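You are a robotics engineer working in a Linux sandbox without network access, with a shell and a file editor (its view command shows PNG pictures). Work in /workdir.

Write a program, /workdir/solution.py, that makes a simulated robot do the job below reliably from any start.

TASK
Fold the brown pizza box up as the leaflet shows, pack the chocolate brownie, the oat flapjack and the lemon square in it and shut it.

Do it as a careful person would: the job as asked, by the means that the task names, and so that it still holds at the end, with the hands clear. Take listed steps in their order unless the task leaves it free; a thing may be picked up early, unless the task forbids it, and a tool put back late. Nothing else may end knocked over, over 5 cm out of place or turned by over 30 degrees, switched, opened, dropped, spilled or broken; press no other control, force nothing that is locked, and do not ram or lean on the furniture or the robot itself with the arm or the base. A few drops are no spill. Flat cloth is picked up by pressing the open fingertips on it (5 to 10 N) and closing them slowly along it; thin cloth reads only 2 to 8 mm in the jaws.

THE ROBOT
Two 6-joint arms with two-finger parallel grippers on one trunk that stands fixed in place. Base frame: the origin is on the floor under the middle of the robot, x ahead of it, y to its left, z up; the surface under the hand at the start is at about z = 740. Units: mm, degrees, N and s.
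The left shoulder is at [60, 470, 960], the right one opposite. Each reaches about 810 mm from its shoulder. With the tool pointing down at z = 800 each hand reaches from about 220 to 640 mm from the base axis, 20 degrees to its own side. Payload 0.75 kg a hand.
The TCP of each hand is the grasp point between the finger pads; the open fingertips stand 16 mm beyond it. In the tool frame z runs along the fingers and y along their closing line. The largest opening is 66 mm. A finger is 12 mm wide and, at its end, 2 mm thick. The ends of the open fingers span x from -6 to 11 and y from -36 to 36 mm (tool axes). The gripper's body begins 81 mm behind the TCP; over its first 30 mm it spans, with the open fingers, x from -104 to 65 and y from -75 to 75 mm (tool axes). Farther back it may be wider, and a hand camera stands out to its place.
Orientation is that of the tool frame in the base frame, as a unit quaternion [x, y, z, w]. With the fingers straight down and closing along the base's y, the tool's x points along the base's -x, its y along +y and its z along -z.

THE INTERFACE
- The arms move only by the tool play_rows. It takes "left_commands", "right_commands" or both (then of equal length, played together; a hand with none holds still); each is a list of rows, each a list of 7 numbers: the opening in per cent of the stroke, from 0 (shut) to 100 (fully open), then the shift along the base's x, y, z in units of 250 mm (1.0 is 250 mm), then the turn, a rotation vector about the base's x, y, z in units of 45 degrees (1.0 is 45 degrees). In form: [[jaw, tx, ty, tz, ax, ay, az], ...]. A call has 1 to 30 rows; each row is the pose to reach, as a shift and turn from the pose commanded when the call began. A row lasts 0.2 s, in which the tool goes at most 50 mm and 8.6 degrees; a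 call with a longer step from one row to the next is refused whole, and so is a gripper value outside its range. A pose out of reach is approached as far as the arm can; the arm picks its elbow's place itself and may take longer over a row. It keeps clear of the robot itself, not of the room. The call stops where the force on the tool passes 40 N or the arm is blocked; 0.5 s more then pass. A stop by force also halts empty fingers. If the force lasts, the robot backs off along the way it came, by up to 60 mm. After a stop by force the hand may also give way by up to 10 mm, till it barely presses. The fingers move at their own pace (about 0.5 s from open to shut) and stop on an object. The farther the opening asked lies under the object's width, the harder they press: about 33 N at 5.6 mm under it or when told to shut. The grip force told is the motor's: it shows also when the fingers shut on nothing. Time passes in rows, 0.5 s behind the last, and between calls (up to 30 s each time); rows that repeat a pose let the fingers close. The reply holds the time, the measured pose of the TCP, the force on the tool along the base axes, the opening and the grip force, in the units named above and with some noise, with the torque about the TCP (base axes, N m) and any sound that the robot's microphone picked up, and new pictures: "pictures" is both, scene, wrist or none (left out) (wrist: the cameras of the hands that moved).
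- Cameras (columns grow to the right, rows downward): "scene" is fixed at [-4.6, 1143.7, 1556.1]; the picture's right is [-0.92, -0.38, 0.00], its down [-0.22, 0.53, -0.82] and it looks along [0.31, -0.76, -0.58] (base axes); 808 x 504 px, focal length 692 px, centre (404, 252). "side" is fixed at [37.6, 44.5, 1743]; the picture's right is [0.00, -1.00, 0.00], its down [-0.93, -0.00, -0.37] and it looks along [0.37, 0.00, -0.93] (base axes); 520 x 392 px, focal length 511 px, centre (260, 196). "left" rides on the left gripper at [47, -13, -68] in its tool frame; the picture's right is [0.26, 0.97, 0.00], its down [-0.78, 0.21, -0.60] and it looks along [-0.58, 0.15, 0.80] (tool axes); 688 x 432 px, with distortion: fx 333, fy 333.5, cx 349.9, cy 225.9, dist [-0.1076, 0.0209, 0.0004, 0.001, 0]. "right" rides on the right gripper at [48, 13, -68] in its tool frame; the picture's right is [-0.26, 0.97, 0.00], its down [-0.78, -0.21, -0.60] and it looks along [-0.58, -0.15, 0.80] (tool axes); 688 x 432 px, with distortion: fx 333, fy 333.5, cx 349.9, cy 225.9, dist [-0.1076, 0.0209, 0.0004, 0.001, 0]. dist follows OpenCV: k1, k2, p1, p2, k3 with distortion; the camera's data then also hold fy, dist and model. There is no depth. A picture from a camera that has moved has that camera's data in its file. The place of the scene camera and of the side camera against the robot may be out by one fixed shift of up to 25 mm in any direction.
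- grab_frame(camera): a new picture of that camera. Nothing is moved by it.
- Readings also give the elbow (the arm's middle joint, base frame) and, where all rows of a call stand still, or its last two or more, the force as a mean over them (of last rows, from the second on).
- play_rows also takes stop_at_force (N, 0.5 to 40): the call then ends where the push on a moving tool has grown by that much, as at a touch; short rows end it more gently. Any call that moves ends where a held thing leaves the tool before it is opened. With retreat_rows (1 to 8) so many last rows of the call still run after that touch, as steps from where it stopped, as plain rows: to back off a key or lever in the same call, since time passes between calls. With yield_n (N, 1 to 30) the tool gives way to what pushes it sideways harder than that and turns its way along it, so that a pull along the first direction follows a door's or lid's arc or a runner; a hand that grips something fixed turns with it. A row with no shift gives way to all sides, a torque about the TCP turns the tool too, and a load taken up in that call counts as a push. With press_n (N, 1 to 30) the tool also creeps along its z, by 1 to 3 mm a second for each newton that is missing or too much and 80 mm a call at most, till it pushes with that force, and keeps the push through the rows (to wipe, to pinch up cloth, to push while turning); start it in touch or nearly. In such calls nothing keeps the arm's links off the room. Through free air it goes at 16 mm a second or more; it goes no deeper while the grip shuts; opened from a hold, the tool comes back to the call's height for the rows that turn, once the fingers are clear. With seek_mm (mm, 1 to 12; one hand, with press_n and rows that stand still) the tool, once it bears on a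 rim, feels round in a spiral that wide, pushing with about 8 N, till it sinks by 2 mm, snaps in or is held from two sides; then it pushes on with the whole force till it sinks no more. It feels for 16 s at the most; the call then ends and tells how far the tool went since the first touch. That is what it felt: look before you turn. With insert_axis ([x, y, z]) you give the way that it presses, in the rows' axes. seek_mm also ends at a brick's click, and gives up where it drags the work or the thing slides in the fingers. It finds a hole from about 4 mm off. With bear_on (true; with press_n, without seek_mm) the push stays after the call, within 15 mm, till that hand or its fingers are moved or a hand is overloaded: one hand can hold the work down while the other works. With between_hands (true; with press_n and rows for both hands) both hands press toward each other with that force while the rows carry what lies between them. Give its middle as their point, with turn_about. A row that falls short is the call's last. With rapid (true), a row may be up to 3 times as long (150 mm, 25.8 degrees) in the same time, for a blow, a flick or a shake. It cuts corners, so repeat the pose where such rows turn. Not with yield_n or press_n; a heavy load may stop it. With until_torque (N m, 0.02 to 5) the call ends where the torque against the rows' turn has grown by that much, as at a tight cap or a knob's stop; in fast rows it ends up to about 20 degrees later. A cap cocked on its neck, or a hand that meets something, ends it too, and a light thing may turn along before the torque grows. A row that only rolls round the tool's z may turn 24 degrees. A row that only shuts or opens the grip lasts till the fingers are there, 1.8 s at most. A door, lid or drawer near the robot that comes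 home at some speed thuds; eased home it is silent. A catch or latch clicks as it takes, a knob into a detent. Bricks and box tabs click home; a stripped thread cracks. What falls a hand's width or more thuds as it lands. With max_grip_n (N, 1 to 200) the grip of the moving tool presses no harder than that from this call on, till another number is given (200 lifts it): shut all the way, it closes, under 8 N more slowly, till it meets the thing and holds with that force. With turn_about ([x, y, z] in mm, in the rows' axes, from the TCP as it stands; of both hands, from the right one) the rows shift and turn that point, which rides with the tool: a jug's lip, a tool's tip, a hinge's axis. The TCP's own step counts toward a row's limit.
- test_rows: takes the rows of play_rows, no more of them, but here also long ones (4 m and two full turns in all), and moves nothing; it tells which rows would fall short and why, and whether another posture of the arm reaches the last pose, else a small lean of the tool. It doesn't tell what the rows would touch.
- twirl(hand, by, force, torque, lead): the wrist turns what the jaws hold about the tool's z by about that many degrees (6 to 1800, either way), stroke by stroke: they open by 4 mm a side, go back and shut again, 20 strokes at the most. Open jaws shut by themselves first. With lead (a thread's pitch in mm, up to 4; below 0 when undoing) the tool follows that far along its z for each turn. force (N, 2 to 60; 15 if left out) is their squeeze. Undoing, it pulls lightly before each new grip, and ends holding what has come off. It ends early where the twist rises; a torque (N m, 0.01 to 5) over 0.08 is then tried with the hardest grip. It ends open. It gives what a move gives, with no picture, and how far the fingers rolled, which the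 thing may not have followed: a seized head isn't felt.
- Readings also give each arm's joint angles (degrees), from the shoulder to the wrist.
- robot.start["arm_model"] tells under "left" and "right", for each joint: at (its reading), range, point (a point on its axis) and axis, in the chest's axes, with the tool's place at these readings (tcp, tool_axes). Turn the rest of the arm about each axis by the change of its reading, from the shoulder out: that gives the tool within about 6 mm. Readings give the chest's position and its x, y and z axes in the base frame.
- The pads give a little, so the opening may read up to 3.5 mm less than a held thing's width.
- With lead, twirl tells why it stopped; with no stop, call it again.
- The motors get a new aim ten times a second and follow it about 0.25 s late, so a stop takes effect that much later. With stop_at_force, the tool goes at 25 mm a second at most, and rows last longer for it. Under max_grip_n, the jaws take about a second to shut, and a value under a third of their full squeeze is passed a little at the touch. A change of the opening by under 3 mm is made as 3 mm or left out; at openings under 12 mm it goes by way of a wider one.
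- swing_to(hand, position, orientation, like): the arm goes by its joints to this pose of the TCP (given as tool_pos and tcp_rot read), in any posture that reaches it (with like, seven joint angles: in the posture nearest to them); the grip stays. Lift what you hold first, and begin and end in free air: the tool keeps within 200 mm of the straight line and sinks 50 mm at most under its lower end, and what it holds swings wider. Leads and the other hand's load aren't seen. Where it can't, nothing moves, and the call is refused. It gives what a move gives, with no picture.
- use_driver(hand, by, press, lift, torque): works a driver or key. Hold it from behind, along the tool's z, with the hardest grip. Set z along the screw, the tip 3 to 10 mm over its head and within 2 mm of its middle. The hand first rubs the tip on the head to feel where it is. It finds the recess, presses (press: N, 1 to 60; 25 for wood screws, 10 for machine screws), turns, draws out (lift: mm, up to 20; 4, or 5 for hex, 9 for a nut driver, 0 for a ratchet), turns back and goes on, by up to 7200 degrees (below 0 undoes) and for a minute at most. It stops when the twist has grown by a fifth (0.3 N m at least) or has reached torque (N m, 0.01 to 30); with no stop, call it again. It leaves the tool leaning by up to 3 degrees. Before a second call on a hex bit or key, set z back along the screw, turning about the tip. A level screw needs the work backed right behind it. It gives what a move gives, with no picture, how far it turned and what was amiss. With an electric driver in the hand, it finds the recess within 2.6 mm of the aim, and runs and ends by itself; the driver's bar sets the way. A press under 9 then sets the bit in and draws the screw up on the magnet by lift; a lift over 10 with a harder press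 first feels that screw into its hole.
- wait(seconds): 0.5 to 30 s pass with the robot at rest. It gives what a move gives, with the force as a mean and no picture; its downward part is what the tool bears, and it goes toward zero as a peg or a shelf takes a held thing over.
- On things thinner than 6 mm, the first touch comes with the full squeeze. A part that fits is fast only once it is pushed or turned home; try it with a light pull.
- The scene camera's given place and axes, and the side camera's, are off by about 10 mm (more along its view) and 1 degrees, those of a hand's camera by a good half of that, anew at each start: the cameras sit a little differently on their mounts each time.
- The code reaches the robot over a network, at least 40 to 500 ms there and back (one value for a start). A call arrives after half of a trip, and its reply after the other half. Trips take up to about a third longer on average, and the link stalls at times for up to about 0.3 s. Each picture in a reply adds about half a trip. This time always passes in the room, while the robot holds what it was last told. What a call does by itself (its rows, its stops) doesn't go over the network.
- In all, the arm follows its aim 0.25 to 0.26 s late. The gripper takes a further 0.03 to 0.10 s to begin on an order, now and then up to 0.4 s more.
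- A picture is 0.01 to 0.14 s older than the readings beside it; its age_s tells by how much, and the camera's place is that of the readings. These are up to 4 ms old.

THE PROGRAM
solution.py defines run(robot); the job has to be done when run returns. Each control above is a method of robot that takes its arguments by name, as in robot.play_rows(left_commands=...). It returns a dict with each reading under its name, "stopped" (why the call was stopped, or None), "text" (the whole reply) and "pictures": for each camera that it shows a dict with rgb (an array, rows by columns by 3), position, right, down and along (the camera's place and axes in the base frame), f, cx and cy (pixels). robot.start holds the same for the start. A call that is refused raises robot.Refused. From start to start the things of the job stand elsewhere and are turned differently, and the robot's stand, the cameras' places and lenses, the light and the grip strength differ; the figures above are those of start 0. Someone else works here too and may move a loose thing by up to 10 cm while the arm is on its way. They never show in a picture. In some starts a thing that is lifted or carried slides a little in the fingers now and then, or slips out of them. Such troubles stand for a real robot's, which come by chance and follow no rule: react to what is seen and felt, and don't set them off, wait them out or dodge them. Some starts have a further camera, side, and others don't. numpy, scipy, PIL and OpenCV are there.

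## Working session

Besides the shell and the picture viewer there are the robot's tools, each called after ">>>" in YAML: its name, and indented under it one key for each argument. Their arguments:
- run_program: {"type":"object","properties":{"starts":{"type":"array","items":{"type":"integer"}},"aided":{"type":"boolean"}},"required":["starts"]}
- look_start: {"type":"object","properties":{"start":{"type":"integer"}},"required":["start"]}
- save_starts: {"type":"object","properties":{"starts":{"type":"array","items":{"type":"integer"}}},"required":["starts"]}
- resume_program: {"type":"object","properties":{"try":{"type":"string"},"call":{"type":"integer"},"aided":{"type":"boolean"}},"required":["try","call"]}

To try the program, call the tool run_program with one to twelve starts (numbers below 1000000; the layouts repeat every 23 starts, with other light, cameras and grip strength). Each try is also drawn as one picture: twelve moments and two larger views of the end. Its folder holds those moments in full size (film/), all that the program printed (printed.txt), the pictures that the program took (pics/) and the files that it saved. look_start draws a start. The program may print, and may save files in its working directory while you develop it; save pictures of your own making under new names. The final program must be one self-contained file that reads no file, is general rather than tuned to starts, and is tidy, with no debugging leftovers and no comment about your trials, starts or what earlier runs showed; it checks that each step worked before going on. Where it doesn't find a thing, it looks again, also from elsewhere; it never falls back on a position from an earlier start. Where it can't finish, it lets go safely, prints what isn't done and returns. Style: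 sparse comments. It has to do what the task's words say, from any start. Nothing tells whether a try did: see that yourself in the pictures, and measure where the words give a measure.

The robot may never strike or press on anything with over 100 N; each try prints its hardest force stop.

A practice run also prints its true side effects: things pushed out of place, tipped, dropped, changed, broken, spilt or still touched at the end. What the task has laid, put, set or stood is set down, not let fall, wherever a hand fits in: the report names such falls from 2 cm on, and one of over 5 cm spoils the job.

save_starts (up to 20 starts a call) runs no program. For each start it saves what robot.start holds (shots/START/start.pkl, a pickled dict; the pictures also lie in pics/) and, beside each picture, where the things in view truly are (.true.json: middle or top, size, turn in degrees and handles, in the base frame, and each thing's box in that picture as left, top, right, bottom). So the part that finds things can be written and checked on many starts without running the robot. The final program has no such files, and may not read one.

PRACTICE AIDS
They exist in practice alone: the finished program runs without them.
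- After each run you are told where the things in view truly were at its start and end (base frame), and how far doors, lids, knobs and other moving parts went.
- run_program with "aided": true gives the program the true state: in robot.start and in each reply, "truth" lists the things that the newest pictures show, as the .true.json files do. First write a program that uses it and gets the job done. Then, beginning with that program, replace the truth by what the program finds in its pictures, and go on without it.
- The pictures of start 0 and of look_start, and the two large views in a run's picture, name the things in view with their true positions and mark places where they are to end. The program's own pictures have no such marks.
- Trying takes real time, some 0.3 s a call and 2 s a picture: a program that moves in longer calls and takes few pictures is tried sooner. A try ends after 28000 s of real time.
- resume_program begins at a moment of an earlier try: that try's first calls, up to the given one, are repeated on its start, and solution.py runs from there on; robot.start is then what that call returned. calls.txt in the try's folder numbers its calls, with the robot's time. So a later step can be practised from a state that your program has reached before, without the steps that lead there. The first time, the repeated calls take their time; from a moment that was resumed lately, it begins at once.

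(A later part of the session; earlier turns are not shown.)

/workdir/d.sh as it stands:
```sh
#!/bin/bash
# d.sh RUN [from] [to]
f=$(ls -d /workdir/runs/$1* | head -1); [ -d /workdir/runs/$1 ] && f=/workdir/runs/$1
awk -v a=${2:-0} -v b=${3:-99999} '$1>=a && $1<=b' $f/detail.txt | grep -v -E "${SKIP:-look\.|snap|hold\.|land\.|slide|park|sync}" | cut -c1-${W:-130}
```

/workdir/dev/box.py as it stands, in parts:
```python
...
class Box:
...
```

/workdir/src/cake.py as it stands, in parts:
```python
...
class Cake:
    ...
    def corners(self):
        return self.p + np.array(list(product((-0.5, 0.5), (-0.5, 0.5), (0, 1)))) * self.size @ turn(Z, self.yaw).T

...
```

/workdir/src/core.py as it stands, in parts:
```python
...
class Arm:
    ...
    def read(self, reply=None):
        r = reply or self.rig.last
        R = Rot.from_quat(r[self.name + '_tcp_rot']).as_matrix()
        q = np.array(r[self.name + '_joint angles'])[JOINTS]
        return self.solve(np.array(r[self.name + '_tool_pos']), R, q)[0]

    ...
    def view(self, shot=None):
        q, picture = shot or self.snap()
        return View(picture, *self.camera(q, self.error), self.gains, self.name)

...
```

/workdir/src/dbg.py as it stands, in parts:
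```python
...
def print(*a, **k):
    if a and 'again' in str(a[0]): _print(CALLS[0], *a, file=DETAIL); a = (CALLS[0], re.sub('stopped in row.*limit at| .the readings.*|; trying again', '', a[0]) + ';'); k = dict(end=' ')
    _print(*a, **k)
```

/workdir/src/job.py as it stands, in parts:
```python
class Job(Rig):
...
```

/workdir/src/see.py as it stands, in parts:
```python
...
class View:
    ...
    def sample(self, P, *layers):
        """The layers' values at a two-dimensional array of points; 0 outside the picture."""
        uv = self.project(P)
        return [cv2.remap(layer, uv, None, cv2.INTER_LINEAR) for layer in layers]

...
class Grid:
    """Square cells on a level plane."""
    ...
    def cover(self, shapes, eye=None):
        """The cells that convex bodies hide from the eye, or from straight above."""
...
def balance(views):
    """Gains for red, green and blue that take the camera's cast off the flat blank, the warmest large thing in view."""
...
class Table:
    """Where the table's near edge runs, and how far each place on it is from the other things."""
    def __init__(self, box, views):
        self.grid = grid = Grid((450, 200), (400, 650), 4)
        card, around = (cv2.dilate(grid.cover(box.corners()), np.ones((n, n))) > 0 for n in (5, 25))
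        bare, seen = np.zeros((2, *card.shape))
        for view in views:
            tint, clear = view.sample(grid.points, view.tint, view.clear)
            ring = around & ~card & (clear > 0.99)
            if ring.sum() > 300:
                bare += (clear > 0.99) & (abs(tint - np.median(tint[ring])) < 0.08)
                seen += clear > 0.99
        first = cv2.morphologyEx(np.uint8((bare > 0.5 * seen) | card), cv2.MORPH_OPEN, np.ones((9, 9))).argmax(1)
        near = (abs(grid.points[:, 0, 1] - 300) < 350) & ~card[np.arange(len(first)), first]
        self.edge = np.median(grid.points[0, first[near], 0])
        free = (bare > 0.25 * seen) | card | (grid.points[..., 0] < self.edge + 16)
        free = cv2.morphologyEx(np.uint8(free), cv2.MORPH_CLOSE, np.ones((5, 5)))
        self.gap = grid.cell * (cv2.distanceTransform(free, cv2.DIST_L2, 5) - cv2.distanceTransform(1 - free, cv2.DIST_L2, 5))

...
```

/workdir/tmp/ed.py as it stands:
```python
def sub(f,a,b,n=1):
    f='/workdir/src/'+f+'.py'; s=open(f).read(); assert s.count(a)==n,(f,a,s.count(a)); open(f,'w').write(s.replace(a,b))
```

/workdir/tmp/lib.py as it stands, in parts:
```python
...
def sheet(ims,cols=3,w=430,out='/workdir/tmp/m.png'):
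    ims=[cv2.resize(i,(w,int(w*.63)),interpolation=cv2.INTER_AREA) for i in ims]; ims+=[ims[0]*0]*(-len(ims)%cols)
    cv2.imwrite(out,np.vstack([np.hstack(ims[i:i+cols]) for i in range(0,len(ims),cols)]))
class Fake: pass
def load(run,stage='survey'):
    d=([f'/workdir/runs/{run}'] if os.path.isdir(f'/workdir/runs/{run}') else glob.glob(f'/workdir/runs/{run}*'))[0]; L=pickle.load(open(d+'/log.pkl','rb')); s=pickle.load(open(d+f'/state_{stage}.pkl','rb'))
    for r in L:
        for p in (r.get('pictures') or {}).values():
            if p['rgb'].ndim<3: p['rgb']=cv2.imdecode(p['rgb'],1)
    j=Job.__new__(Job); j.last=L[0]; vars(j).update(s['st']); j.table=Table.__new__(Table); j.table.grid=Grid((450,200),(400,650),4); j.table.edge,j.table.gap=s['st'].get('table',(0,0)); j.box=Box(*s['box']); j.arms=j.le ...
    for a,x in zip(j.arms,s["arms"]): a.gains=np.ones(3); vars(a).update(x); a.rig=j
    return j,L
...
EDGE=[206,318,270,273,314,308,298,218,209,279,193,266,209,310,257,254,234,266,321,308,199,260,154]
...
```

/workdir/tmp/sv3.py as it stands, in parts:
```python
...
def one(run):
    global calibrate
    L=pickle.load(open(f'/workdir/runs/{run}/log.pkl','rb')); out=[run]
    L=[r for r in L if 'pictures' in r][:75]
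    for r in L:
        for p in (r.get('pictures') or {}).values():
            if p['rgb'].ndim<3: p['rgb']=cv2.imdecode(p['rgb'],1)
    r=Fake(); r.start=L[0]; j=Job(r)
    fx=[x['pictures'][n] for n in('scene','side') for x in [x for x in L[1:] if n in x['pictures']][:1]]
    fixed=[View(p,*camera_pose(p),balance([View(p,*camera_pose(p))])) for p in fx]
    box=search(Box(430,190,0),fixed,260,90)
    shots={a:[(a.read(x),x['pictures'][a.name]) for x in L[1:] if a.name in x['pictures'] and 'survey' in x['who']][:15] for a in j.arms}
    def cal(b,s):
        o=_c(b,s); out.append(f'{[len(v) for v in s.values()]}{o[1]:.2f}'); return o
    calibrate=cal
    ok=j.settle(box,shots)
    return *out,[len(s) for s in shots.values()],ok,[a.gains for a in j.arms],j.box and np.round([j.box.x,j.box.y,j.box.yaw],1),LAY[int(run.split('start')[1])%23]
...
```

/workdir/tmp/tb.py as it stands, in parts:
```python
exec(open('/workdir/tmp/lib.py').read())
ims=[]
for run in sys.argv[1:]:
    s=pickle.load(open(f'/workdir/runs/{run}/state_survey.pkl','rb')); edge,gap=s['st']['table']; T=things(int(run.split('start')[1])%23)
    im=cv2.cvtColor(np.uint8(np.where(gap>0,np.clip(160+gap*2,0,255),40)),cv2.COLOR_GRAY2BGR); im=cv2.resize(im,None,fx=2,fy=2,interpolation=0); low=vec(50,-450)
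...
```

```bash
cd /workdir; export SKIP='snap|hold\.|park|sync|gaze|slide\.(move|go)|hover|land\.|leave|touch'; W=130 ./d.sh 101_start28 706 830 | tail -62
```

```text
743 carry.carry.move r[-41 -15  17] F[1 1 2] w41/3 brow[-37 -15  27]7t1
744 carry.carry.move r[-42 -15   4] F[1 2 3] w41/2 brow[-37 -15  14]8t1
745 carry.carry.grip r[-42 -16   3] F[ -8 -14   4] w58/0 T 404,49,1 brow[-37 -16  13]8
746 carry.carry.move r[-41 -16  33] F[ 4  5 -5] w58/0 T 404,48,1 brow[-37 -15  13]8
747 carry.carry.move r[-41 -16 108] F[ 1  2 -4] w58/0
752 see2 True 404,42,0 
755 spot chocolate brownie 170 err [-0.5 -6.6] z3 -1.2 1.00
757 spot chocolate brownie 12 err [-1.  -6.5] z3 -1.2 1.00
760 spot oat flapjack 170 err [-3.2 -7.8] z8 0.0 1.00
762 spot oat flapjack 12 err [-3.4 -7.4] z8 0.1 1.00
762 carry oat flapjack [ 543.6 -179.4  748. ] right -10 0 [ 33.1 -29.1] 36
764 carry.carry.go r[ 110 -232  112] F[2 2 2] w66/0
765 carry.carry.move r[ 109 -232  111] F[2 1 2] w66/0
766 spot oat flapjack 12 err [-4.4 -7.2] z8 -0.3 1.00
767 carry.carry.move r[ 134 -223   41] F[-9 -5  2] w53/0
768 carry.carry.move r[ 139 -222   11] F[-10  -4   2] w53/0
769 carry.carry.grip r[ 141 -222   11] F[-4 -4  5] w32/1
770 carry.carry.move r[ 139 -224   37] F[ 2  0 -5] w29/5 flap[ 545 -174  770]21t1
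771 carry.carry.move r[ 32 -29  62] F[-11 -14   0] w29/4 T 338,123,7 brow[-37 -17  13]14 flap[435  18 794]58t1 squa[501 -82 757]33
772 carry.carry.move r[ 32 -29  18] F[1 0 4] w29/4 T 337,125,7 brow[-36 -17  13]14 flap[435  19 750]58
773 carry.carry.move r[ 33 -27  10] F[ -9 -11   7] w30/4 T 336,129,8 brow[-37 -18  13]15 flap[436  20 749]58
774 carry.carry.grip r[ 33 -28   5] F[1 1 4] w46/0 T 333,134,9 brow[-36 -19  13]16
775 carry.carry.move r[ 33 -29  36] F[ 3  4 -5] w46/0
776 carry.carry.move r[ 29 -34 111] F[11 14 -1] w46/0
781 see2 None 404,42,0 
781 see2 True 334,128,9 
784 spot oat flapjack 170 err [-0.  -7.3] z0 -0.3 0.90
786 spot oat flapjack 12 err [-0.4 -7.2] z0 -0.7 0.98
786 carry oat flapjack [435.6  12.8 740. ] right 30 0 [ 33.1 -12.3] 25
788 carry.carry.go r[  59 -155  103] F[-6 -6  2] w66/0
789 carry.carry.move r[  59 -154  103] F[-5 -6  2] w66/0
790 spot oat flapjack 12 err [ 0.  -7.1] z0 -0.2 1.00
791 carry.carry.move r[  74 -138   30] F[-6 -6  4] w53/0
792 carry.carry.move r[  87 -126    5] F[-7 -5  4] w53/0
793 carry.carry.grip r[  87 -124    6] F[-1 -2  4] w31/2 flap[437  20 749]59
794 carry.carry.move r[  86 -126   65] F[ 6  4 -5] w29/4 flap[435  19 798]58t1
795 carry.carry.move r[ 38 -12  66] F[ -8 -12   3] w28/4 T 271,216,5 brow[-37 -19  13]12 flap[372 123 799]83t3
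796 carry.carry.move r[32 -9 19] F[-4 -6  2] w31/4 T 222,217,168 z-710 t15 brow[ -59  -28 -715]168t15 flap[365 125 758]82t15
796 !! ['carry', 'move'] heard: thud
797 carry.carry.move r[32 -7  9] F[-7 -7  4] w31/3 T 290,240,151 z-730 t6 brow[ -60  -21 -724]151t6 flap[365 126 750]82t2
798 carry.carry.grip r[33 -7  8] F[-10 -11   3] w46/0 flap[365 126 749]82
799 carry.carry.move r[ 32 -10  34] F[11 10 -5] w46/0
800 carry.carry.move r[ 27 -33 105] F[10 11 -3] w46/0
805 see2 None 334,128,9 
805 see2 None 334,128,9 
807 see3 None 334,128,9 
807 see3 None 334,128,9 
808 pack.look.fixed_views
809 pack.look.fixed_views
813 see2 None 230,288,51 
813 see2 None 230,288,51 
815 see3 None 230,288,51 
815 see3 None 230,288,51 
816 pack.look.fixed_views
817 pack.look.fixed_views
822 see2 None 70,448,54 
822 see2 None 70,448,54 
826 see3 None 70,448,54 
826 see3 None 70,448,54 
827 pack.look.fixed_views
828 pack.look.fixed_views
828 the box is not found; trying again
```

```bash
cd /workdir && export SKIP='snap|hold\.|park|sync|gaze|slide\.(move|go)|hover|land\.|leave|touch'; W=130 ./d.sh 101_start30 809 870
```

```text
809 spot lemon square 12 err [ 1.7 -1.8] z3 -0.0 1.00
809 == pack box 370,108,20 LS=90 RS=89 FW=92 WT=90 IW=90 BW=39 LID=1 FL=50 LW=94 RW=95 LFE=91 RFE=90 LBE=88 RBE=91
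819 see2 True 388,139,0 
823 tuck_lid.push_lid.go l[-14 259 209] F[-6 -1 -1] w0/17 flap[ 34 -24  12]97 squa[ 1 44 12]-129
824 tuck_lid.push_lid.go l[  1 299 224] F[-6 -2  0] w0/17
825 tuck_lid.push_lid.move l[  0 266  97] F[1 1 3] w0/16
826 tuck_lid.push_lid.move l[  1 219 139] F[ 4  2 -5] w0/17
827 tuck_lid.push_lid.move l[  1 -42 134] F[-6  6  0] w0/17 flap[ 34 -24  13]97 squa[ 1 44 13]-129 LID=57
828 shut.tuck_lid.move r[  1 -91  61] F[ 8  9 -6] w0/5 flap[ 33 -24  12]97 squa[ 1 44 12]-129
829 shut.tuck_lid.move r[   1 -135   92] F[ 8  7 -4] w0/5
830 shut.tuck_lid.go r[   1 -115  180] F[ 1  1 -4] w32/0
831 shut.tuck_lid.move r[ -1 -76 151] F[-7 -8  1] w32/0
832 shut.tuck_lid.move r[  1 -77 123] F[2 1 4] w32/0 LID=62 FL=60
833 shut.tuck_lid.move l[ -1 -43 181] F[ 2 -1 -5] w0/17
834 shut.tuck_lid.go l[ -2 126 147] F[ 8 -4 -1] w0/17 BW=90
835 shut.tuck_lid.move l[ -4 112  10] F[-5  3  4] w0/17
836 shut.tuck_lid.move l[ 1 95 -1] F[ 1  0 23] w0/17 T 386,140,0 brow[-38 -16  13]90 flap[ 34 -25  12]97 squa[ 1 43 12]-130 FL=62
837 shut.tuck_lid.move r[  1 -75 118] F[-6 -9  2] w32/1 FL=69
838 shut.tuck_lid.move r[  3 -73 117] F[ -8 -14   6] w32/0 T 387,140,1 brow[-38 -15  13]90 flap[ 34 -25  12]98 squa[ 2 44 12]-129 
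839 shut.tuck_lid.move r[  7 -71 118] F[-10 -24  10] w31/0 T 389,138,2 brow[-38 -15  13]92 flap[ 34 -24  12]99 squa[ 2 44 12]-128 
840 shut.tuck_lid.move r[ 15 -70 119] F[-11 -27  12] w31/0 T 395,135,5 brow[-38 -14  13]94 flap[ 33 -23  12]102 squa[ 1 45 12]-125
841 shut.tuck_lid.move r[ 19 -68 122] F[-11 -32  16] w30/0 T 397,134,6 brow[-38 -13  13]95 flap[ 34 -23  13]103 squa[ 2 45 13]-124
842 shut.tuck_lid.move r[ 19 -67 124] F[ -7 -30  14] w30/0 T 398,134,6 brow[-39 -14  13]96 squa[ 1 45 13]-124
843 shut.tuck_lid.move r[ 19 -65 126] F[ -4 -28  16] w30/0 T 398,134,7 brow[-39 -13  13]96 flap[ 33 -23  12]103 squa[ 2 45 12]-123
844 shut.tuck_lid.move r[ 20 -69 119] F[ -1 -25  20] w30/0 T 398,135,7 z0 t1 brow[-38 -13  14]96t1 flap[ 33 -24  14]104t1 squa[ 1 
845 shut.tuck_lid.move r[ 25 -79  94] F[  0 -25  14] w29/0 T 400,136,8 z4 t2 brow[-38 -13  17]97t2 flap[ 34 -23  17]104t2 squa[ 1 
846 shut.tuck_lid.move r[ 26 -84  74] F[  1 -25  10] w28/0 T 401,137,8 z6 t3 brow[-38 -14  19]97t3 flap[ 33 -23  19]105t3 squa[ 1 
847 shut.tuck_lid.move r[ 27 -85  69] F[  1 -23  10] w28/0 T 402,137,8 z4 t3 brow[-38 -13  18]98t3 flap[ 33 -23  18]105t3 squa[ 0 
848 shut.tuck_lid.move r[ 14 -74  69] F[ -1 -19  14] w32/6 T 395,144,5 brow[-37 -18  13]94 flap[ 35 -27  12]101 squa[ 2 41 12]-125
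849 shut.tuck_lid.move r[ 14 -80  66] F[ -9 -11   2] w33/0 T 393,144,4 brow[-36 -19  13]93 flap[ 35 -28  12]100 squa[ 2 41 12]-126
850 shut.tuck_lid.move r[ 14 -84  66] F[-10 -13   1] w40/0 FL=50
851 shut.tuck_lid.move r[ 13 -90  67] F[-10 -13   0] w54/0
852 tuck_lid.sink.move r[  9 -86  49] F[ 5  1 12] w54/0 LID=87 FL=30
853 tuck_lid.sink.move r[  9 -86  49] F[ 6  3 13] w54/0
854 tuck_lid.sink.move r[  9 -86  49] F[ -6 -11  12] w54/0
855 tuck_lid.sink.move r[  9 -86  49] F[ 3  0 16] w54/0
856 tuck_lid.sink.move r[  9 -86  49] F[-1 -5 16] w54/0
857 tuck_lid.sink.move r[ 10 -86  49] F[ 4  0 18] w54/0
858 tuck_lid.sink.move r[ 10 -86  49] F[ 4  2 19] w54/0
859 tuck_lid.sink.move r[  9 -86  49] F[-5 -9 20] w55/1
860 shut.tuck_lid.wait LBE=100 RBE=100
861 shut.tuck_lid.move r[  1 -83  56] F[ 0  1 -4] w54/0 T 393,144,3 brow[-37 -19  13]93 flap[ 36 -27  12]100 squa[ 1 41 12]-126 LI
862 shut.tuck_lid.move r[  1 -82 151] F[ 0  0 -5] w54/0 T 393,135,3 brow[-37 -17  13]93 flap[ 35 -26  12]100 squa[ 1 42 12]-127 BW
863 shut.tuck_lid.move l[  0 125 127] F[ 1 -2 -5] w0/17 T 393,134,3 squa[ 1 41 12]-127 BW=79 LBE=90 RBE=89
868 see2 None 388,139,0 BW=88(51) LID=90(52) FL=90(44)
868 see2 None 388,139,0 BW=88(51) LID=90(52) FL=90(44)
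870 see3 None 388,139,0 BW=88(51) LID=90(52) FL=90(44)
870 see3 None 388,139,0 BW=88(51) LID=90(52) FL=90(44)
```

```bash
cd /workdir && export SKIP='snap|hold\.|park|sync|gaze|slide\.(move|go)|hover|land\.|leave|touch'; f(){ W=300 ./d.sh $1 $2 $3 | sed -E 's/ (brow|flap|squa)\[[^]]*\]-?[0-9]+(t[0-9]+)?//g; s/shut.tuck_lid.//'; }; f 101_start30 827 852; echo; f 101_start29 750 780 | grep -A22 -m1 'r\[.*-1[01].  1[678]'; for r in runs/10[01]_*; do echo $r $(grep -A1 'carry.grip' $r/detail.txt | grep -o -E 'w[0-9]+/[0-9]+' | tr '\n' ' '); done
```

```text
827 tuck_lid.push_lid.move l[  1 -42 134] F[-6  6  0] w0/17 LID=57
828 move r[  1 -91  61] F[ 8  9 -6] w0/5
829 move r[   1 -135   92] F[ 8  7 -4] w0/5
830 go r[   1 -115  180] F[ 1  1 -4] w32/0
831 move r[ -1 -76 151] F[-7 -8  1] w32/0
832 move r[  1 -77 123] F[2 1 4] w32/0 LID=62 FL=60
833 move l[ -1 -43 181] F[ 2 -1 -5] w0/17
834 go l[ -2 126 147] F[ 8 -4 -1] w0/17 BW=90
835 move l[ -4 112  10] F[-5  3  4] w0/17
836 move l[ 1 95 -1] F[ 1  0 23] w0/17 T 386,140,0 FL=62
837 move r[  1 -75 118] F[-6 -9  2] w32/1 FL=69
838 move r[  3 -73 117] F[ -8 -14   6] w32/0 T 387,140,1 FL=74
839 move r[  7 -71 118] F[-10 -24  10] w31/0 T 389,138,2 BW=88 LID=64
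840 move r[ 15 -70 119] F[-11 -27  12] w31/0 T 395,135,5 BW=84 LID=67 FL=75
841 move r[ 19 -68 122] F[-11 -32  16] w30/0 T 397,134,6 BW=83 FL=77 LBE=89
842 move r[ 19 -67 124] F[ -7 -30  14] w30/0 T 398,134,6
843 move r[ 19 -65 126] F[ -4 -28  16] w30/0 T 398,134,7 LID=65 FL=80
844 move r[ 20 -69 119] F[ -1 -25  20] w30/0 T 398,135,7 z0 t1 LID=68 FL=77
845 move r[ 25 -79  94] F[  0 -25  14] w29/0 T 400,136,8 z4 t2 BW=86 LID=78 FL=65 RW=95
846 move r[ 26 -84  74] F[  1 -25  10] w28/0 T 401,137,8 z6 t3 BW=87 LID=85 FL=58
847 move r[ 27 -85  69] F[  1 -23  10] w28/0 T 402,137,8 z4 t3 LID=86 FL=56
848 move r[ 14 -74  69] F[ -1 -19  14] w32/6 T 395,144,5 BW=91 LID=78 FL=76 LBE=100 RBE=100
849 move r[ 14 -80  66] F[ -9 -11   2] w33/0 T 393,144,4 LID=81 FL=51 LBE=92 RBE=91
850 move r[ 14 -84  66] F[-10 -13   1] w40/0 FL=50
851 move r[ 13 -90  67] F[-10 -13   0] w54/0
852 tuck_lid.sink.move r[  9 -86  49] F[ 5  1 12] w54/0 LID=87 FL=30

758 go r[   0 -117  177] F[ 1  1 -6] w32/0
759 move r[ -2 -74 148] F[-8 -8  2] w32/0
760 move r[  0 -75 122] F[2 1 3] w32/0 LID=63 FL=59
761 move l[ -1 -42 181] F[ 1 -1 -6] w0/18
762 go l[  1 125 148] F[ 8 -4 -3] w0/19 BW=90
763 move l[ -2 111  11] F[-1  1  3] w0/18
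764 move l[ 1 96  0] F[ 3  0 28] w0/19 T 416,120,1 FL=62
765 move r[  0 -72 119] F[-7 -7  3] w32/0 LID=62 FL=71
766 move r[  0 -70 116] F[-6 -8  3] w32/1 FL=78
767 move r[  0 -66 114] F[-7 -9  3] w32/1 FL=86
768 move r[ -5 -58 111] F[ -8 -11   3] w32/2 FL=102
769 move r[ -4 -54 109] F[ -8 -11   2] w32/1 FL=110
770 move r[ -4 -54 107] F[ -8 -10   3] w32/1 FL=111
771 move r[ -4 -54 107] F[-5 -5  3] w32/1
772 move r[ -4 -59  96] F[ 0 -2  4] w32/1 LID=67 FL=107
773 move r[ -3 -62  86] F[1 0 5] w32/1 LID=71 FL=106
774 move r[ -2 -64  73] F[ 1 -1  4] w32/2 T 417,120,1 LID=76 FL=104
775 move r[ -2 -65  67] F[ 1 -2  4] w32/2 LID=78
776 move r[ -2 -66  62] F[ 1 -2  4] w32/2 LID=80 FL=102
777 move r[ -2 -70  61] F[ 4  3 -1] w32/0 T 416,120,1 LID=83 FL=95
777 STOP move r[ -2 -70  61] F[ 4  3 -1] w32/0 stopped in row 6 (right hand): the held thing left the tool; the commanded pose is now the
778 tuck_lid.move.restore l[ 1 96  0] F[-2  2 18] w0/18
779 tuck_lid.move.swing
runs/100_start24 w43/1 w43/2 w58/0 w58/0 w32/3 w32/3 w46/0 w46/0 w37/2 w37/2 w52/0 w52/0
runs/100_start29
runs/100_start30
runs/100_start31 w43/2 w43/2 w58/0 w58/0 w32/2 w32/2 w46/0 w46/0 w30/4 w30/4 w46/0 w46/0 w38/3 w37/1 w52/0 w52/0
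runs/100_start35 w41/3 w41/3 w58/0 w58/0 w30/4 w30/3 w46/0 w46/0 w38/2 w37/2 w52/0 w52/0
runs/100_start36 w41/4 w41/4 w58/0 w58/0 w32/3 w32/2 w45/0 w46/0 w40/1 w40/2 w52/0 w52/0
runs/100_start43 w42/2 w42/2 w58/0 w58/0 w29/3 w29/4 w46/0 w46/0 w34/5 w34/4 w52/0 w52/0
runs/100_start45 w40/4 w40/3 w58/0 w58/0 w33/2 w13/0 w33/2 w0/18 w32/2 w31/2 w46/0 w46/0 w31/2 w31/2 w46/0 w46/0
runs/101_start25 w43/2 w43/2 w58/0 w58/0 w30/4 w30/4 w46/0 w46/0 w37/3 w37/3 w52/0 w52/0
runs/101_start26 w42/2 w42/3 w58/0 w58/0 w32/2 w32/2 w46/0 w46/0 w38/2 w38/2 w52/0 w52/0
runs/101_start27
runs/101_start28 w41/3 w41/2 w58/0 w58/0 w32/1 w29/5 w46/0 w46/0 w31/2 w29/4 w46/0 w46/0
runs/101_start29 w43/5 w43/4 w59/0 w59/0 w32/4 w32/4 w46/0 w46/0 w52/3 w52/4 w66/0 w66/0
runs/101_start30 w43/2 w43/2 w58/0 w58/0 w31/3 w31/3 w46/0 w46/0 w38/2 w38/2 w52/0 w52/0
runs/101_start43 w39/4 w39/5 w58/0 w58/0 w30/4 w29/3 w46/0 w46/0 w35/4 w35/4 w52/0 w52/0
runs/101_start45 w43/3 w43/3 w58/0 w58/0 w29/3 w29/4 w46/0 w46/0 w36/3 w36/3 w52/0 w52/0
```

```bash
cd /workdir && export SKIP='snap|hold\.|park|sync|gaze|slide\.(move|go)|hover|land\.|leave|touch'; W=110 ./d.sh 101_start25 712 770 | grep -v carry.carry | head -30; echo;  W=130 ./d.sh 101_start27 331 420 | sed 's/stroke\.//; s/fold\.//'
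```

```text
713 spot oat flapjack 170 err [ 2.9 -1.7] z3 -0.1 0.98
715 spot oat flapjack 12 err [ 2.8 -1.6] z3 2.8 0.98
718 spot lemon square 170 err [ 1.3 -3. ] z8 -0.0 1.00
720 spot lemon square 12 err [ 1.1 -3. ] z8 0.8 1.00
720 carry lemon square [ 570.1 -197.   748. ] right -25 0 [ 0.  42.6] 19
724 spot lemon square 12 err [-0.4 -5.1] z8 0.4 1.00
739 see2 True 375,68,2 
742 spot lemon square 170 err [ 1.9 -3. ] z3 -0.4 0.92
744 spot lemon square 12 None
746 spot lemon square 12 None
748 spot lemon square 12 None
751 spot lemon square 170 None
755 spot lemon square 170 None
758 spot lemon square 170 None
762 spot lemon square 170 None
765 spot lemon square 170 None
768 spot lemon square 170 None

331 see2 True 402,134,10 FW=90(89)
331 == double_wall box 402,134,10 LS=89 RS=89 FW=90 WT=90 IW=90 LFE=90 RFE=89 LBE=92 RBE=91
341 see2 True 399,149,-0 
343 see1 True 399,149,0 
347 move l[-92 232   2] F[-6  1 20] w54/9 T 396,151,1
348 roll.move l[-92 232   2] F[-6  1 14] w54/9 LW=1
349 move l[-92 231   2] F[-4  3 24] w54/9
350 grip l[-92 232   2] F[-3  0 22] w54/13
351 roll.move l[-85 232  12] F[-8  1  3] w17/0 T 393,152,1 LW=0
352 rock.move l[-111  232    3] F[ 5 -3 -2] w66/1 T 397,151,1
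353 move l[-102  231  117] F[ 0 -2 -6] w66/0
354 see1 True 400,149,1 LW=9(0)
357 move l[-92 232   2] F[-7  3 20] w53/10
358 grip l[-92 232   2] F[-7  3 21] w53/9
359 roll.move l[-84 232  14] F[-6  1  3] w19/0 T 394,151,2
360 rock.move l[-108  231    3] F[ 6 -1 -1] w66/0
361 move l[-103  230  115] F[ 1  0 -6] w66/0
362 see1 True 397,149,2 LW=7(-0)
366 move l[-91 231   2] F[-7  4 21] w56/9
367 grip l[-91 231   2] F[-8  4 22] w56/10
368 roll.move l[-83 232  15] F[-6  1  3] w18/0 T 392,151,3
369 rock.move l[-108  232    3] F[ 6 -2 -2] w66/1 T 393,151,3
370 move l[-103  231  117] F[ 0 -1 -7] w66/0
371 see1 True 396,149,3 LW=6(-0)
374 move l[-91 231   2] F[-7  2 25] w55/10 T 392,151,3
375 grip l[-91 231   2] F[-5  1 26] w55/9
376 roll.move l[-84 231  14] F[-5  1  3] w21/0 T 391,152,4
377 rock.move l[-108  231    3] F[ 5 -2 -2] w66/0
378 move l[-102  230  117] F[ 0 -1 -6] w66/0
379 see1 True 394,150,4 LW=6(-0)
383 move l[-91 230   2] F[-5  2 17] w55/9
384 grip l[-91 230   2] F[-4  2 18] w55/8
385 roll.move l[-82 231  14] F[-7  2  2] w22/0 T 389,152,5
386 rock.move l[-104  231    3] F[ 6 -1  0] w66/1
387 move l[-102  231  117] F[ 0 -1 -6] w66/0
388 see1 True 393,150,4 LW=6(-0)
391 move l[-93 232  -1] F[-2  1  4] w44/0 T 371,150,4 z32 t27
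392 grip l[-94 232  -2] F[-3  2  5] w29/1 T 372,150,3 z18 t17
393 rock.move l[-112  233    3] F[ 5 -2 -4] w66/0 T 368,149,2 z0 t1
394 move l[-103  229  117] F[ 0 -1 -6] w66/0 T 368,149,2
395 see1 True 371,147,2 LW=6(-0)
405 see2 True 397,148,-0 LW=5(-0)
407 see1 True 398,149,-0 LW=5(-0)
410 move l[-91 232   2] F[-6  1 19] w55/6
411 grip l[-91 232   2] F[-5  1 20] w55/10
412 roll.move l[-83 232  15] F[-6  0  3] w18/0 T 393,152,1
413 rock.move l[-108  232    3] F[ 5 -1  1] w66/0 T 393,151,1
414 move l[-102  232  115] F[ 1  0 -5] w66/0
415 see1 True 396,149,1 LW=8(0)
419 move l[-91 231   2] F[-8  3 25] w56/10
420 grip l[-91 231   2] F[-9  4 25] w56/10
```

```bash
cd /workdir && cat > tmp/pic.py <<'E'
exec(open('/workdir/tmp/lib.py').read())
# pic.py RUN n1 n2 ... (nearest pictures at or after the calls)
run=sys.argv[1]; L=pickle.load(open(f'/workdir/runs/{run}/log.pkl','rb')); ims=[]
for n in sys.argv[2:]:
    r=next(r for r in L if r.get('pictures') and r['n']>=int(n))
    for c,p in r['pictures'].items():
        im=cv2.imdecode(p['rgb'],1)[...,::-1].copy() if p['rgb'].ndim<3 else p['rgb'][...,::-1].copy(); cv2.putText(im,f"{r['n']} {c}",(5,25),0,.8,(0,0,255),2); ims.append(im)
sheet(ims,cols=3 if len(ims)>4 else 2,w=460 if len(ims)>4 else 560)
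s=pickle.load(open(f'/workdir/runs/{run}/state_survey.pkl','rb')); print('edge',s['st']['table'][0])
E
python3 tmp/pic.py 101_start27 61 62 388 395; cat tmp/tb.py; ls runs/101_start27/film
```

```text
edge 174.0
exec(open('/workdir/tmp/lib.py').read())
ims=[]
for run in sys.argv[1:]:
    s=pickle.load(open(f'/workdir/runs/{run}/state_survey.pkl','rb')); edge,gap=s['st']['table']; T=things(int(run.split('start')[1])%23)
    im=cv2.cvtColor(np.uint8(np.where(gap>0,np.clip(160+gap*2,0,255),40)),cv2.COLOR_GRAY2BGR); im=cv2.resize(im,None,fx=2,fy=2,interpolation=0); low=vec(50,-450)
    for n in CAKES:
        c=Cake(n,vec(*T[n]['centre']),T[n]['yaw']).corners()[::2,:2][[0,1,3,2]]; cv2.polylines(im,[np.int32((c-low)/2+1)],True,(0,0,255))
    cv2.line(im,(int((edge-50)/2),0),(int((edge-50)/2),650),(255,0,0)); cv2.putText(im,run,(5,640),0,.6,(0,128,0),2); ims.append(im[:, :360])
ims+=[ims[0]*0]*(-len(ims)%4)
cv2.imwrite('/workdir/tmp/m.png',cv2.resize(np.vstack([np.hstack(ims[i:i+4]) for i in range(0,len(ims),4)]),None,fx=.7,fy=.7,interpolation=cv2.INTER_AREA))
00_0s.png
01_43s.png
02_91s.png
03_185s.png
04_311s.png
05_496s.png
06_751s.png
07_929s.png
08_1148s.png
09_1494s.png
10_1838s.png
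11_1965s.png
```

View /workdir/tmp/m.png

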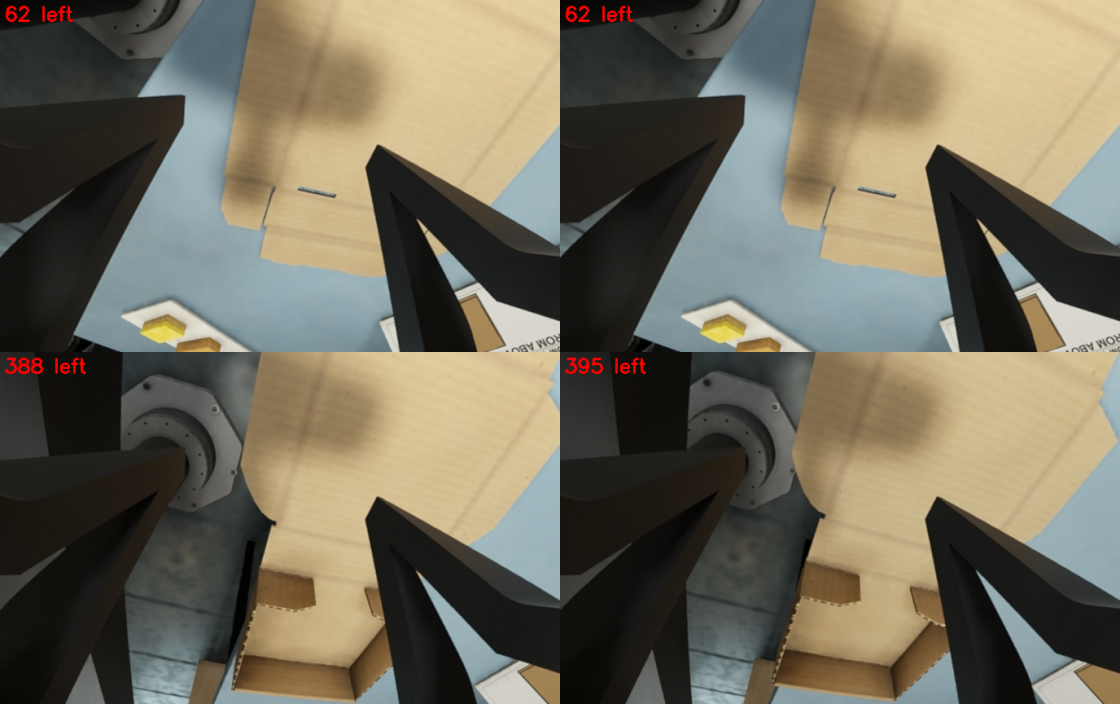

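```bash
cd /workdir && cat > tmp/mkviews.py <<'E'
exec(open('/workdir/tmp/lib.py').read())
# cache survey views of runs
from multiprocessing import Pool
def one(run):
    out=f'/workdir/tmp/sv_{run}.pkl'
    if os.path.exists(out) or not os.path.exists(f'/workdir/runs/{run}/state_survey.pkl'): return
    L=pickle.load(open(f'/workdir/runs/{run}/log.pkl','rb')); s=pickle.load(open(f'/workdir/runs/{run}/state_survey.pkl','rb'))
    if L[0].get('n',0)>0: return
    pickle.dump((L[0],[r for r in L[1:] if r.get('pictures') and r['n']<=s['call']],s),open(out,'wb'))
if __name__=='__main__': list(Pool(2).map(one,sys.argv[1:]))
E
python3 tmp/mkviews.py $(ls runs | grep -E '^(09[0-9]|10[01])_'); ls tmp/sv_* | wc -l
cat > tmp/svlib.py <<'E'
exec(open('/workdir/tmp/lib.py').read())
def survey_views(f):
    st,L,s=pickle.load(open(f,'rb'))
    for r in [st]+L:
        for p in r['pictures'].values():
            if p['rgb'].ndim<3: p['rgb']=cv2.imdecode(p['rgb'],1)
    r=Fake(); r.start=st; j=Job(r); V=[]
    for a,x in zip(j.arms,s['arms']):
        a.error=x['error']; shots=[(a.read(r),r['pictures'][a.name]) for r in L if a.name in r['pictures']][-15:]
        a.gains=balance([a.view(x) for x in shots]); V+=[a.view(x) for x in shots]
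    return Box(*s['box']),V
E
cat > tmp/ed2.py <<'E'
exec(open('/workdir/tmp/svlib.py').read())
from multiprocessing import Pool
def one(f):
    s=int(f.split('start')[1][:-4]); box,V=survey_views(f); t=Table(box,V)
    return s,f[-16:-4],int(t.edge),EDGE[s%23],int(t.edge-EDGE[s%23])
if __name__=='__main__':
    R=sorted(Pool(2).map(one,glob.glob('/workdir/tmp/sv_*.pkl')))
    print(' '.join(f'{r[0]}:{r[4]}' for r in R))
E
python3 tmp/ed2.py
```

```text
15
24:0 25:-4 26:-11 27:-140 28:2 29:16 30:-4 30:-4 31:1 35:1 36:-68 43:15 43:15 45:32 45:32multiprocessing.pool.RemoteTraceback: 
"""
Traceback (most recent call last):
  File "/workdir/tmp/mkviews.py", line 7, in one
    L=pickle.load(open(f'/workdir/runs/{run}/log.pkl','rb')); s=pickle.load(open(f'/workdir/runs/{run}/state_survey.pkl','rb'))
                  ~~~~^^^^^^^^^^^^^^^^^^^^^^^^^^^^^^^^^^^^^
FileNotFoundError: [Errno 2] No such file or directory: '/workdir/runs/093_start10/log.pkl'
"""

The above exception was the direct cause of the following exception:

Traceback (most recent call last):
  File "/workdir/tmp/mkviews.py", line 10, in <module>
    if __name__=='__main__': list(Pool(2).map(one,sys.argv[1:]))
                                  ~~~~~~~~~~~^^^^^^^^^^^^^^^^^^
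FileNotFoundError: [Errno 2] No such file or directory: '/workdir/runs/093_start10/log.pkl'
```

```bash
cd /workdir && sed -i "s|if os.path.exists(out) or not|if os.path.exists(out) or not os.path.exists(f'/workdir/runs/{run}/log.pkl') or not|" tmp/mkviews.py && python3 tmp/mkviews.py $(ls runs | grep -E '^(0[89][0-9]|10[01])_'); ls tmp/sv_* | wc -l; cat > tmp/mo.py <<'E'
exec(open('/workdir/tmp/svlib.py').read())
ims=[]
for run in sys.argv[1:]:
    box,V=survey_views(f'/workdir/tmp/sv_{run}.pkl'); g=Grid((450,200),(400,650),4)
    S=np.array([np.where(c[...,None]>.99,rgb,np.nan) for v in V for rgb,c in [v.sample(g.points,v.rgb,v.open)]])
    n=np.isfinite(S[...,0]).sum(0); m=np.nan_to_num(np.nanmedian(S,0)); im=np.uint8(m[...,::-1]).copy()
    e=EDGE[int(run.split('start')[1])%23]; im[::6,(e-50)//4]=(0,0,255); ims.append(cv2.resize(im[:,:150],None,fx=2,fy=2))
cv2.imwrite('/workdir/tmp/m.png',np.hstack(ims))
E
python3 tmp/mo.py 101_start27 100_start36 101_start45 101_start26 2>/dev/null
```

```text
20
```

View /workdir/tmp/m.png

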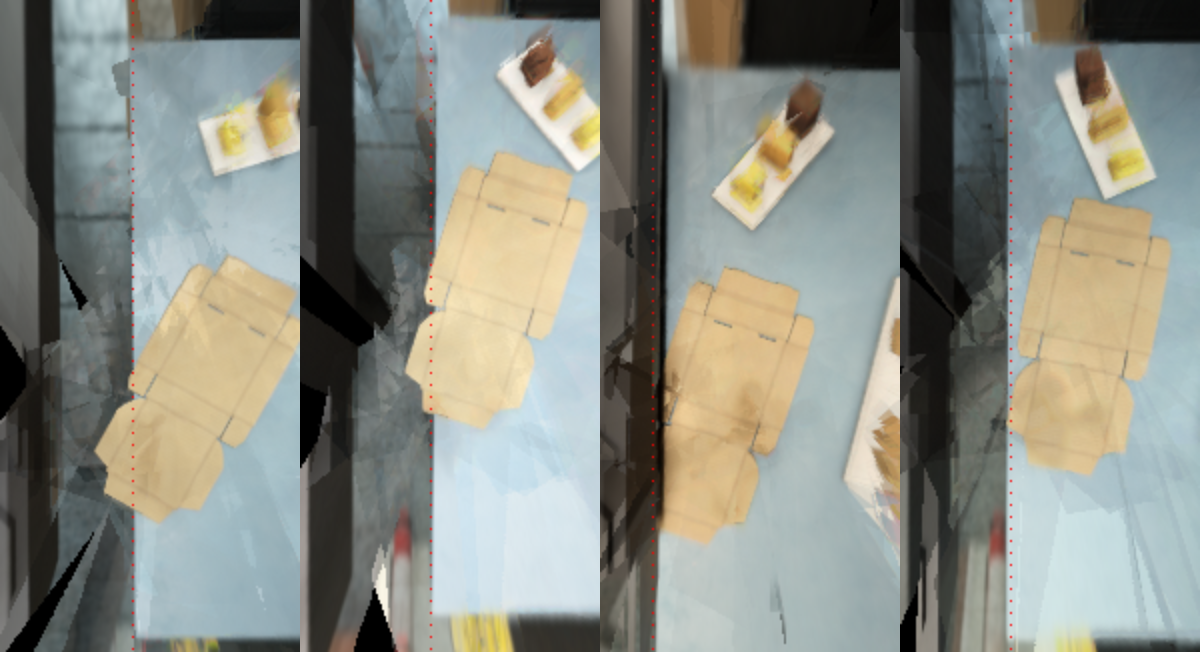

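```bash
cd /workdir && cat > tmp/ed3.py <<'E'
exec(open('/workdir/tmp/svlib.py').read())
from multiprocessing import Pool
def one(f):
    s=int(f.split('start')[1][:-4]); box,V=survey_views(f)
    grid=Grid((270,250),(150,450),4); card=cv2.dilate(grid.cover(box.corners()),np.ones((7,7)))>0
    steps=count=0
    for v in V:
        light,tint,opened=v.sample(grid.points,v.light,v.tint,v.open)
        ok=cv2.erode(np.uint8((opened>.99)&~card),np.ones((1,5)))[:,2:-2]
        d=abs(light[:,4:]-light[:,:-4])+2*abs(tint[:,4:]-tint[:,:-4])
        steps+=((d>0.16)*ok).sum(0); count+=ok.sum(0)
    sh=steps/np.maximum(count,100); x=grid.points[0,2:-2,0]
    return s,f'{s:3d} {EDGE[s%23]} '+''.join(str(min(9,int(10*a))) for a in sh)+f' {x[np.flatnonzero(sh>.6).max()] if (sh>.6).any() else None}'
if __name__=='__main__':
    for r in sorted(Pool(2).map(one,glob.glob('/workdir/tmp/sv_*.pkl'))): print(r[1])
E
python3 tmp/ed3.py
```

```text
  2 270 123896663333311100111112221111129999800000000000000000000000001122222222 272.0
  3 273 234478776523201011111111111111249999700000000000000000000000000001112222 272.0
  5 308 236776543333311111111221112111111222333333358999520000000000000000000000 316.0
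  8 209 323466886532111111899991000000000000000000000000000000000000000001122322 216.0
  9 279 567765543332111111111111111112699991000000000000000000000000000011111111 264.0
 24 318 225876631333331111111111222112222111222222234999960000000000000001111122 324.0
 25 270 002579866433311111111111111111129999700000000000000000000000011111221122 272.0
 26 273 122467777644222212211222222222259999600000000000000000000000000001112223 272.0
 27 314 332345576755321111111111001110111122222222247899720000000000000000000000 320.0
 28 308 257988642233211111111111111111211122222233247999510000000000000000000000 316.0
 29 298 223658875432321111111111111111221111222222235999920000000000000000000111 320.0
 30 218 264665332444411111139999500000000000000000000000000011111111111111111111 220.0
 30 218 265664331444411111149999500000000000000000000000000011111111111111111111 220.0
 31 209 433567886542222222999991000000000000000000000000000000000000000001123333 216.0
 35 209 699886111112211011499994000000000000000000000000000011111111122222222222 216.0
 36 310 000057888642111111001111111111111122333332335699975000000000000000000000 324.0
 43 199 333335669865421111179999100000000000000000000001135554213333332222222222 220.0
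 43 199 343335668865421111179999100000000000000000000001135554213333322222222222 220.0
 45 154 432111357999888883111122100000011111111111222223333334333444443332222222 192.0
 45 154 442112357999888884110122100000011111111122222223333334333444443332222221 192.0
```

```bash
cd /workdir && python3 - <<'E'
exec(open('/workdir/tmp/ed.py').read())
sub('see','''        bare, seen = np.zeros((2, *card.shape))
        for view in views:
            tint, clear = view.sample(grid.points, view.tint, view.clear)
''','''        bare, seen, steps, looks = np.zeros((4, *card.shape))
        for view in views:
            tint, light, clear, opened = view.sample(grid.points, view.tint, view.light, view.clear, view.open)
            usable = cv2.erode(np.uint8((opened > 0.99) & ~card), np.ones((1, 5)))
            steps[:, 2:-2] += (abs(light[:, 4:] - light[:, :-4]) + 2 * abs(tint[:, 4:] - tint[:, :-4]) > 0.16) * usable[:, 2:-2]
            looks += usable
''')
sub('see','''        first = cv2.morphologyEx(np.uint8((bare > 0.5 * seen) | card), cv2.MORPH_OPEN, np.ones((9, 9))).argmax(1)
        near = (abs(grid.points[:, 0, 1] - 300) < 350) & ~card[np.arange(len(first)), first]
        self.edge = np.median(grid.points[0, first[near], 0])
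''','''        # Of the long straight steps in colour, the table's edge is the last one ahead of the robot.
        near = (abs(grid.points[..., 1] - 250) < 450) & (grid.points[..., 0] < 420) & (looks > 0)
        share = (near * steps / np.maximum(looks, 1)).sum(0) / np.maximum(near.sum(0), 50)
        self.edge = grid.points[0, share > 0.75 * share.max(), 0].max() - 6
''')
E
python3 tmp/ed2.py
```

```text
2:-6 3:-9 5:4 8:-1 9:-19 24:-2 25:-6 26:-9 27:-2 28:4 29:14 30:-2 30:-2 31:-1 35:3 36:6 43:17 43:17 45:30 45:30
```

```bash
cd /workdir && python3 tmp/pic.py 101_start25 742 744 746 748 751 755
```

```text
edge 266.0
```

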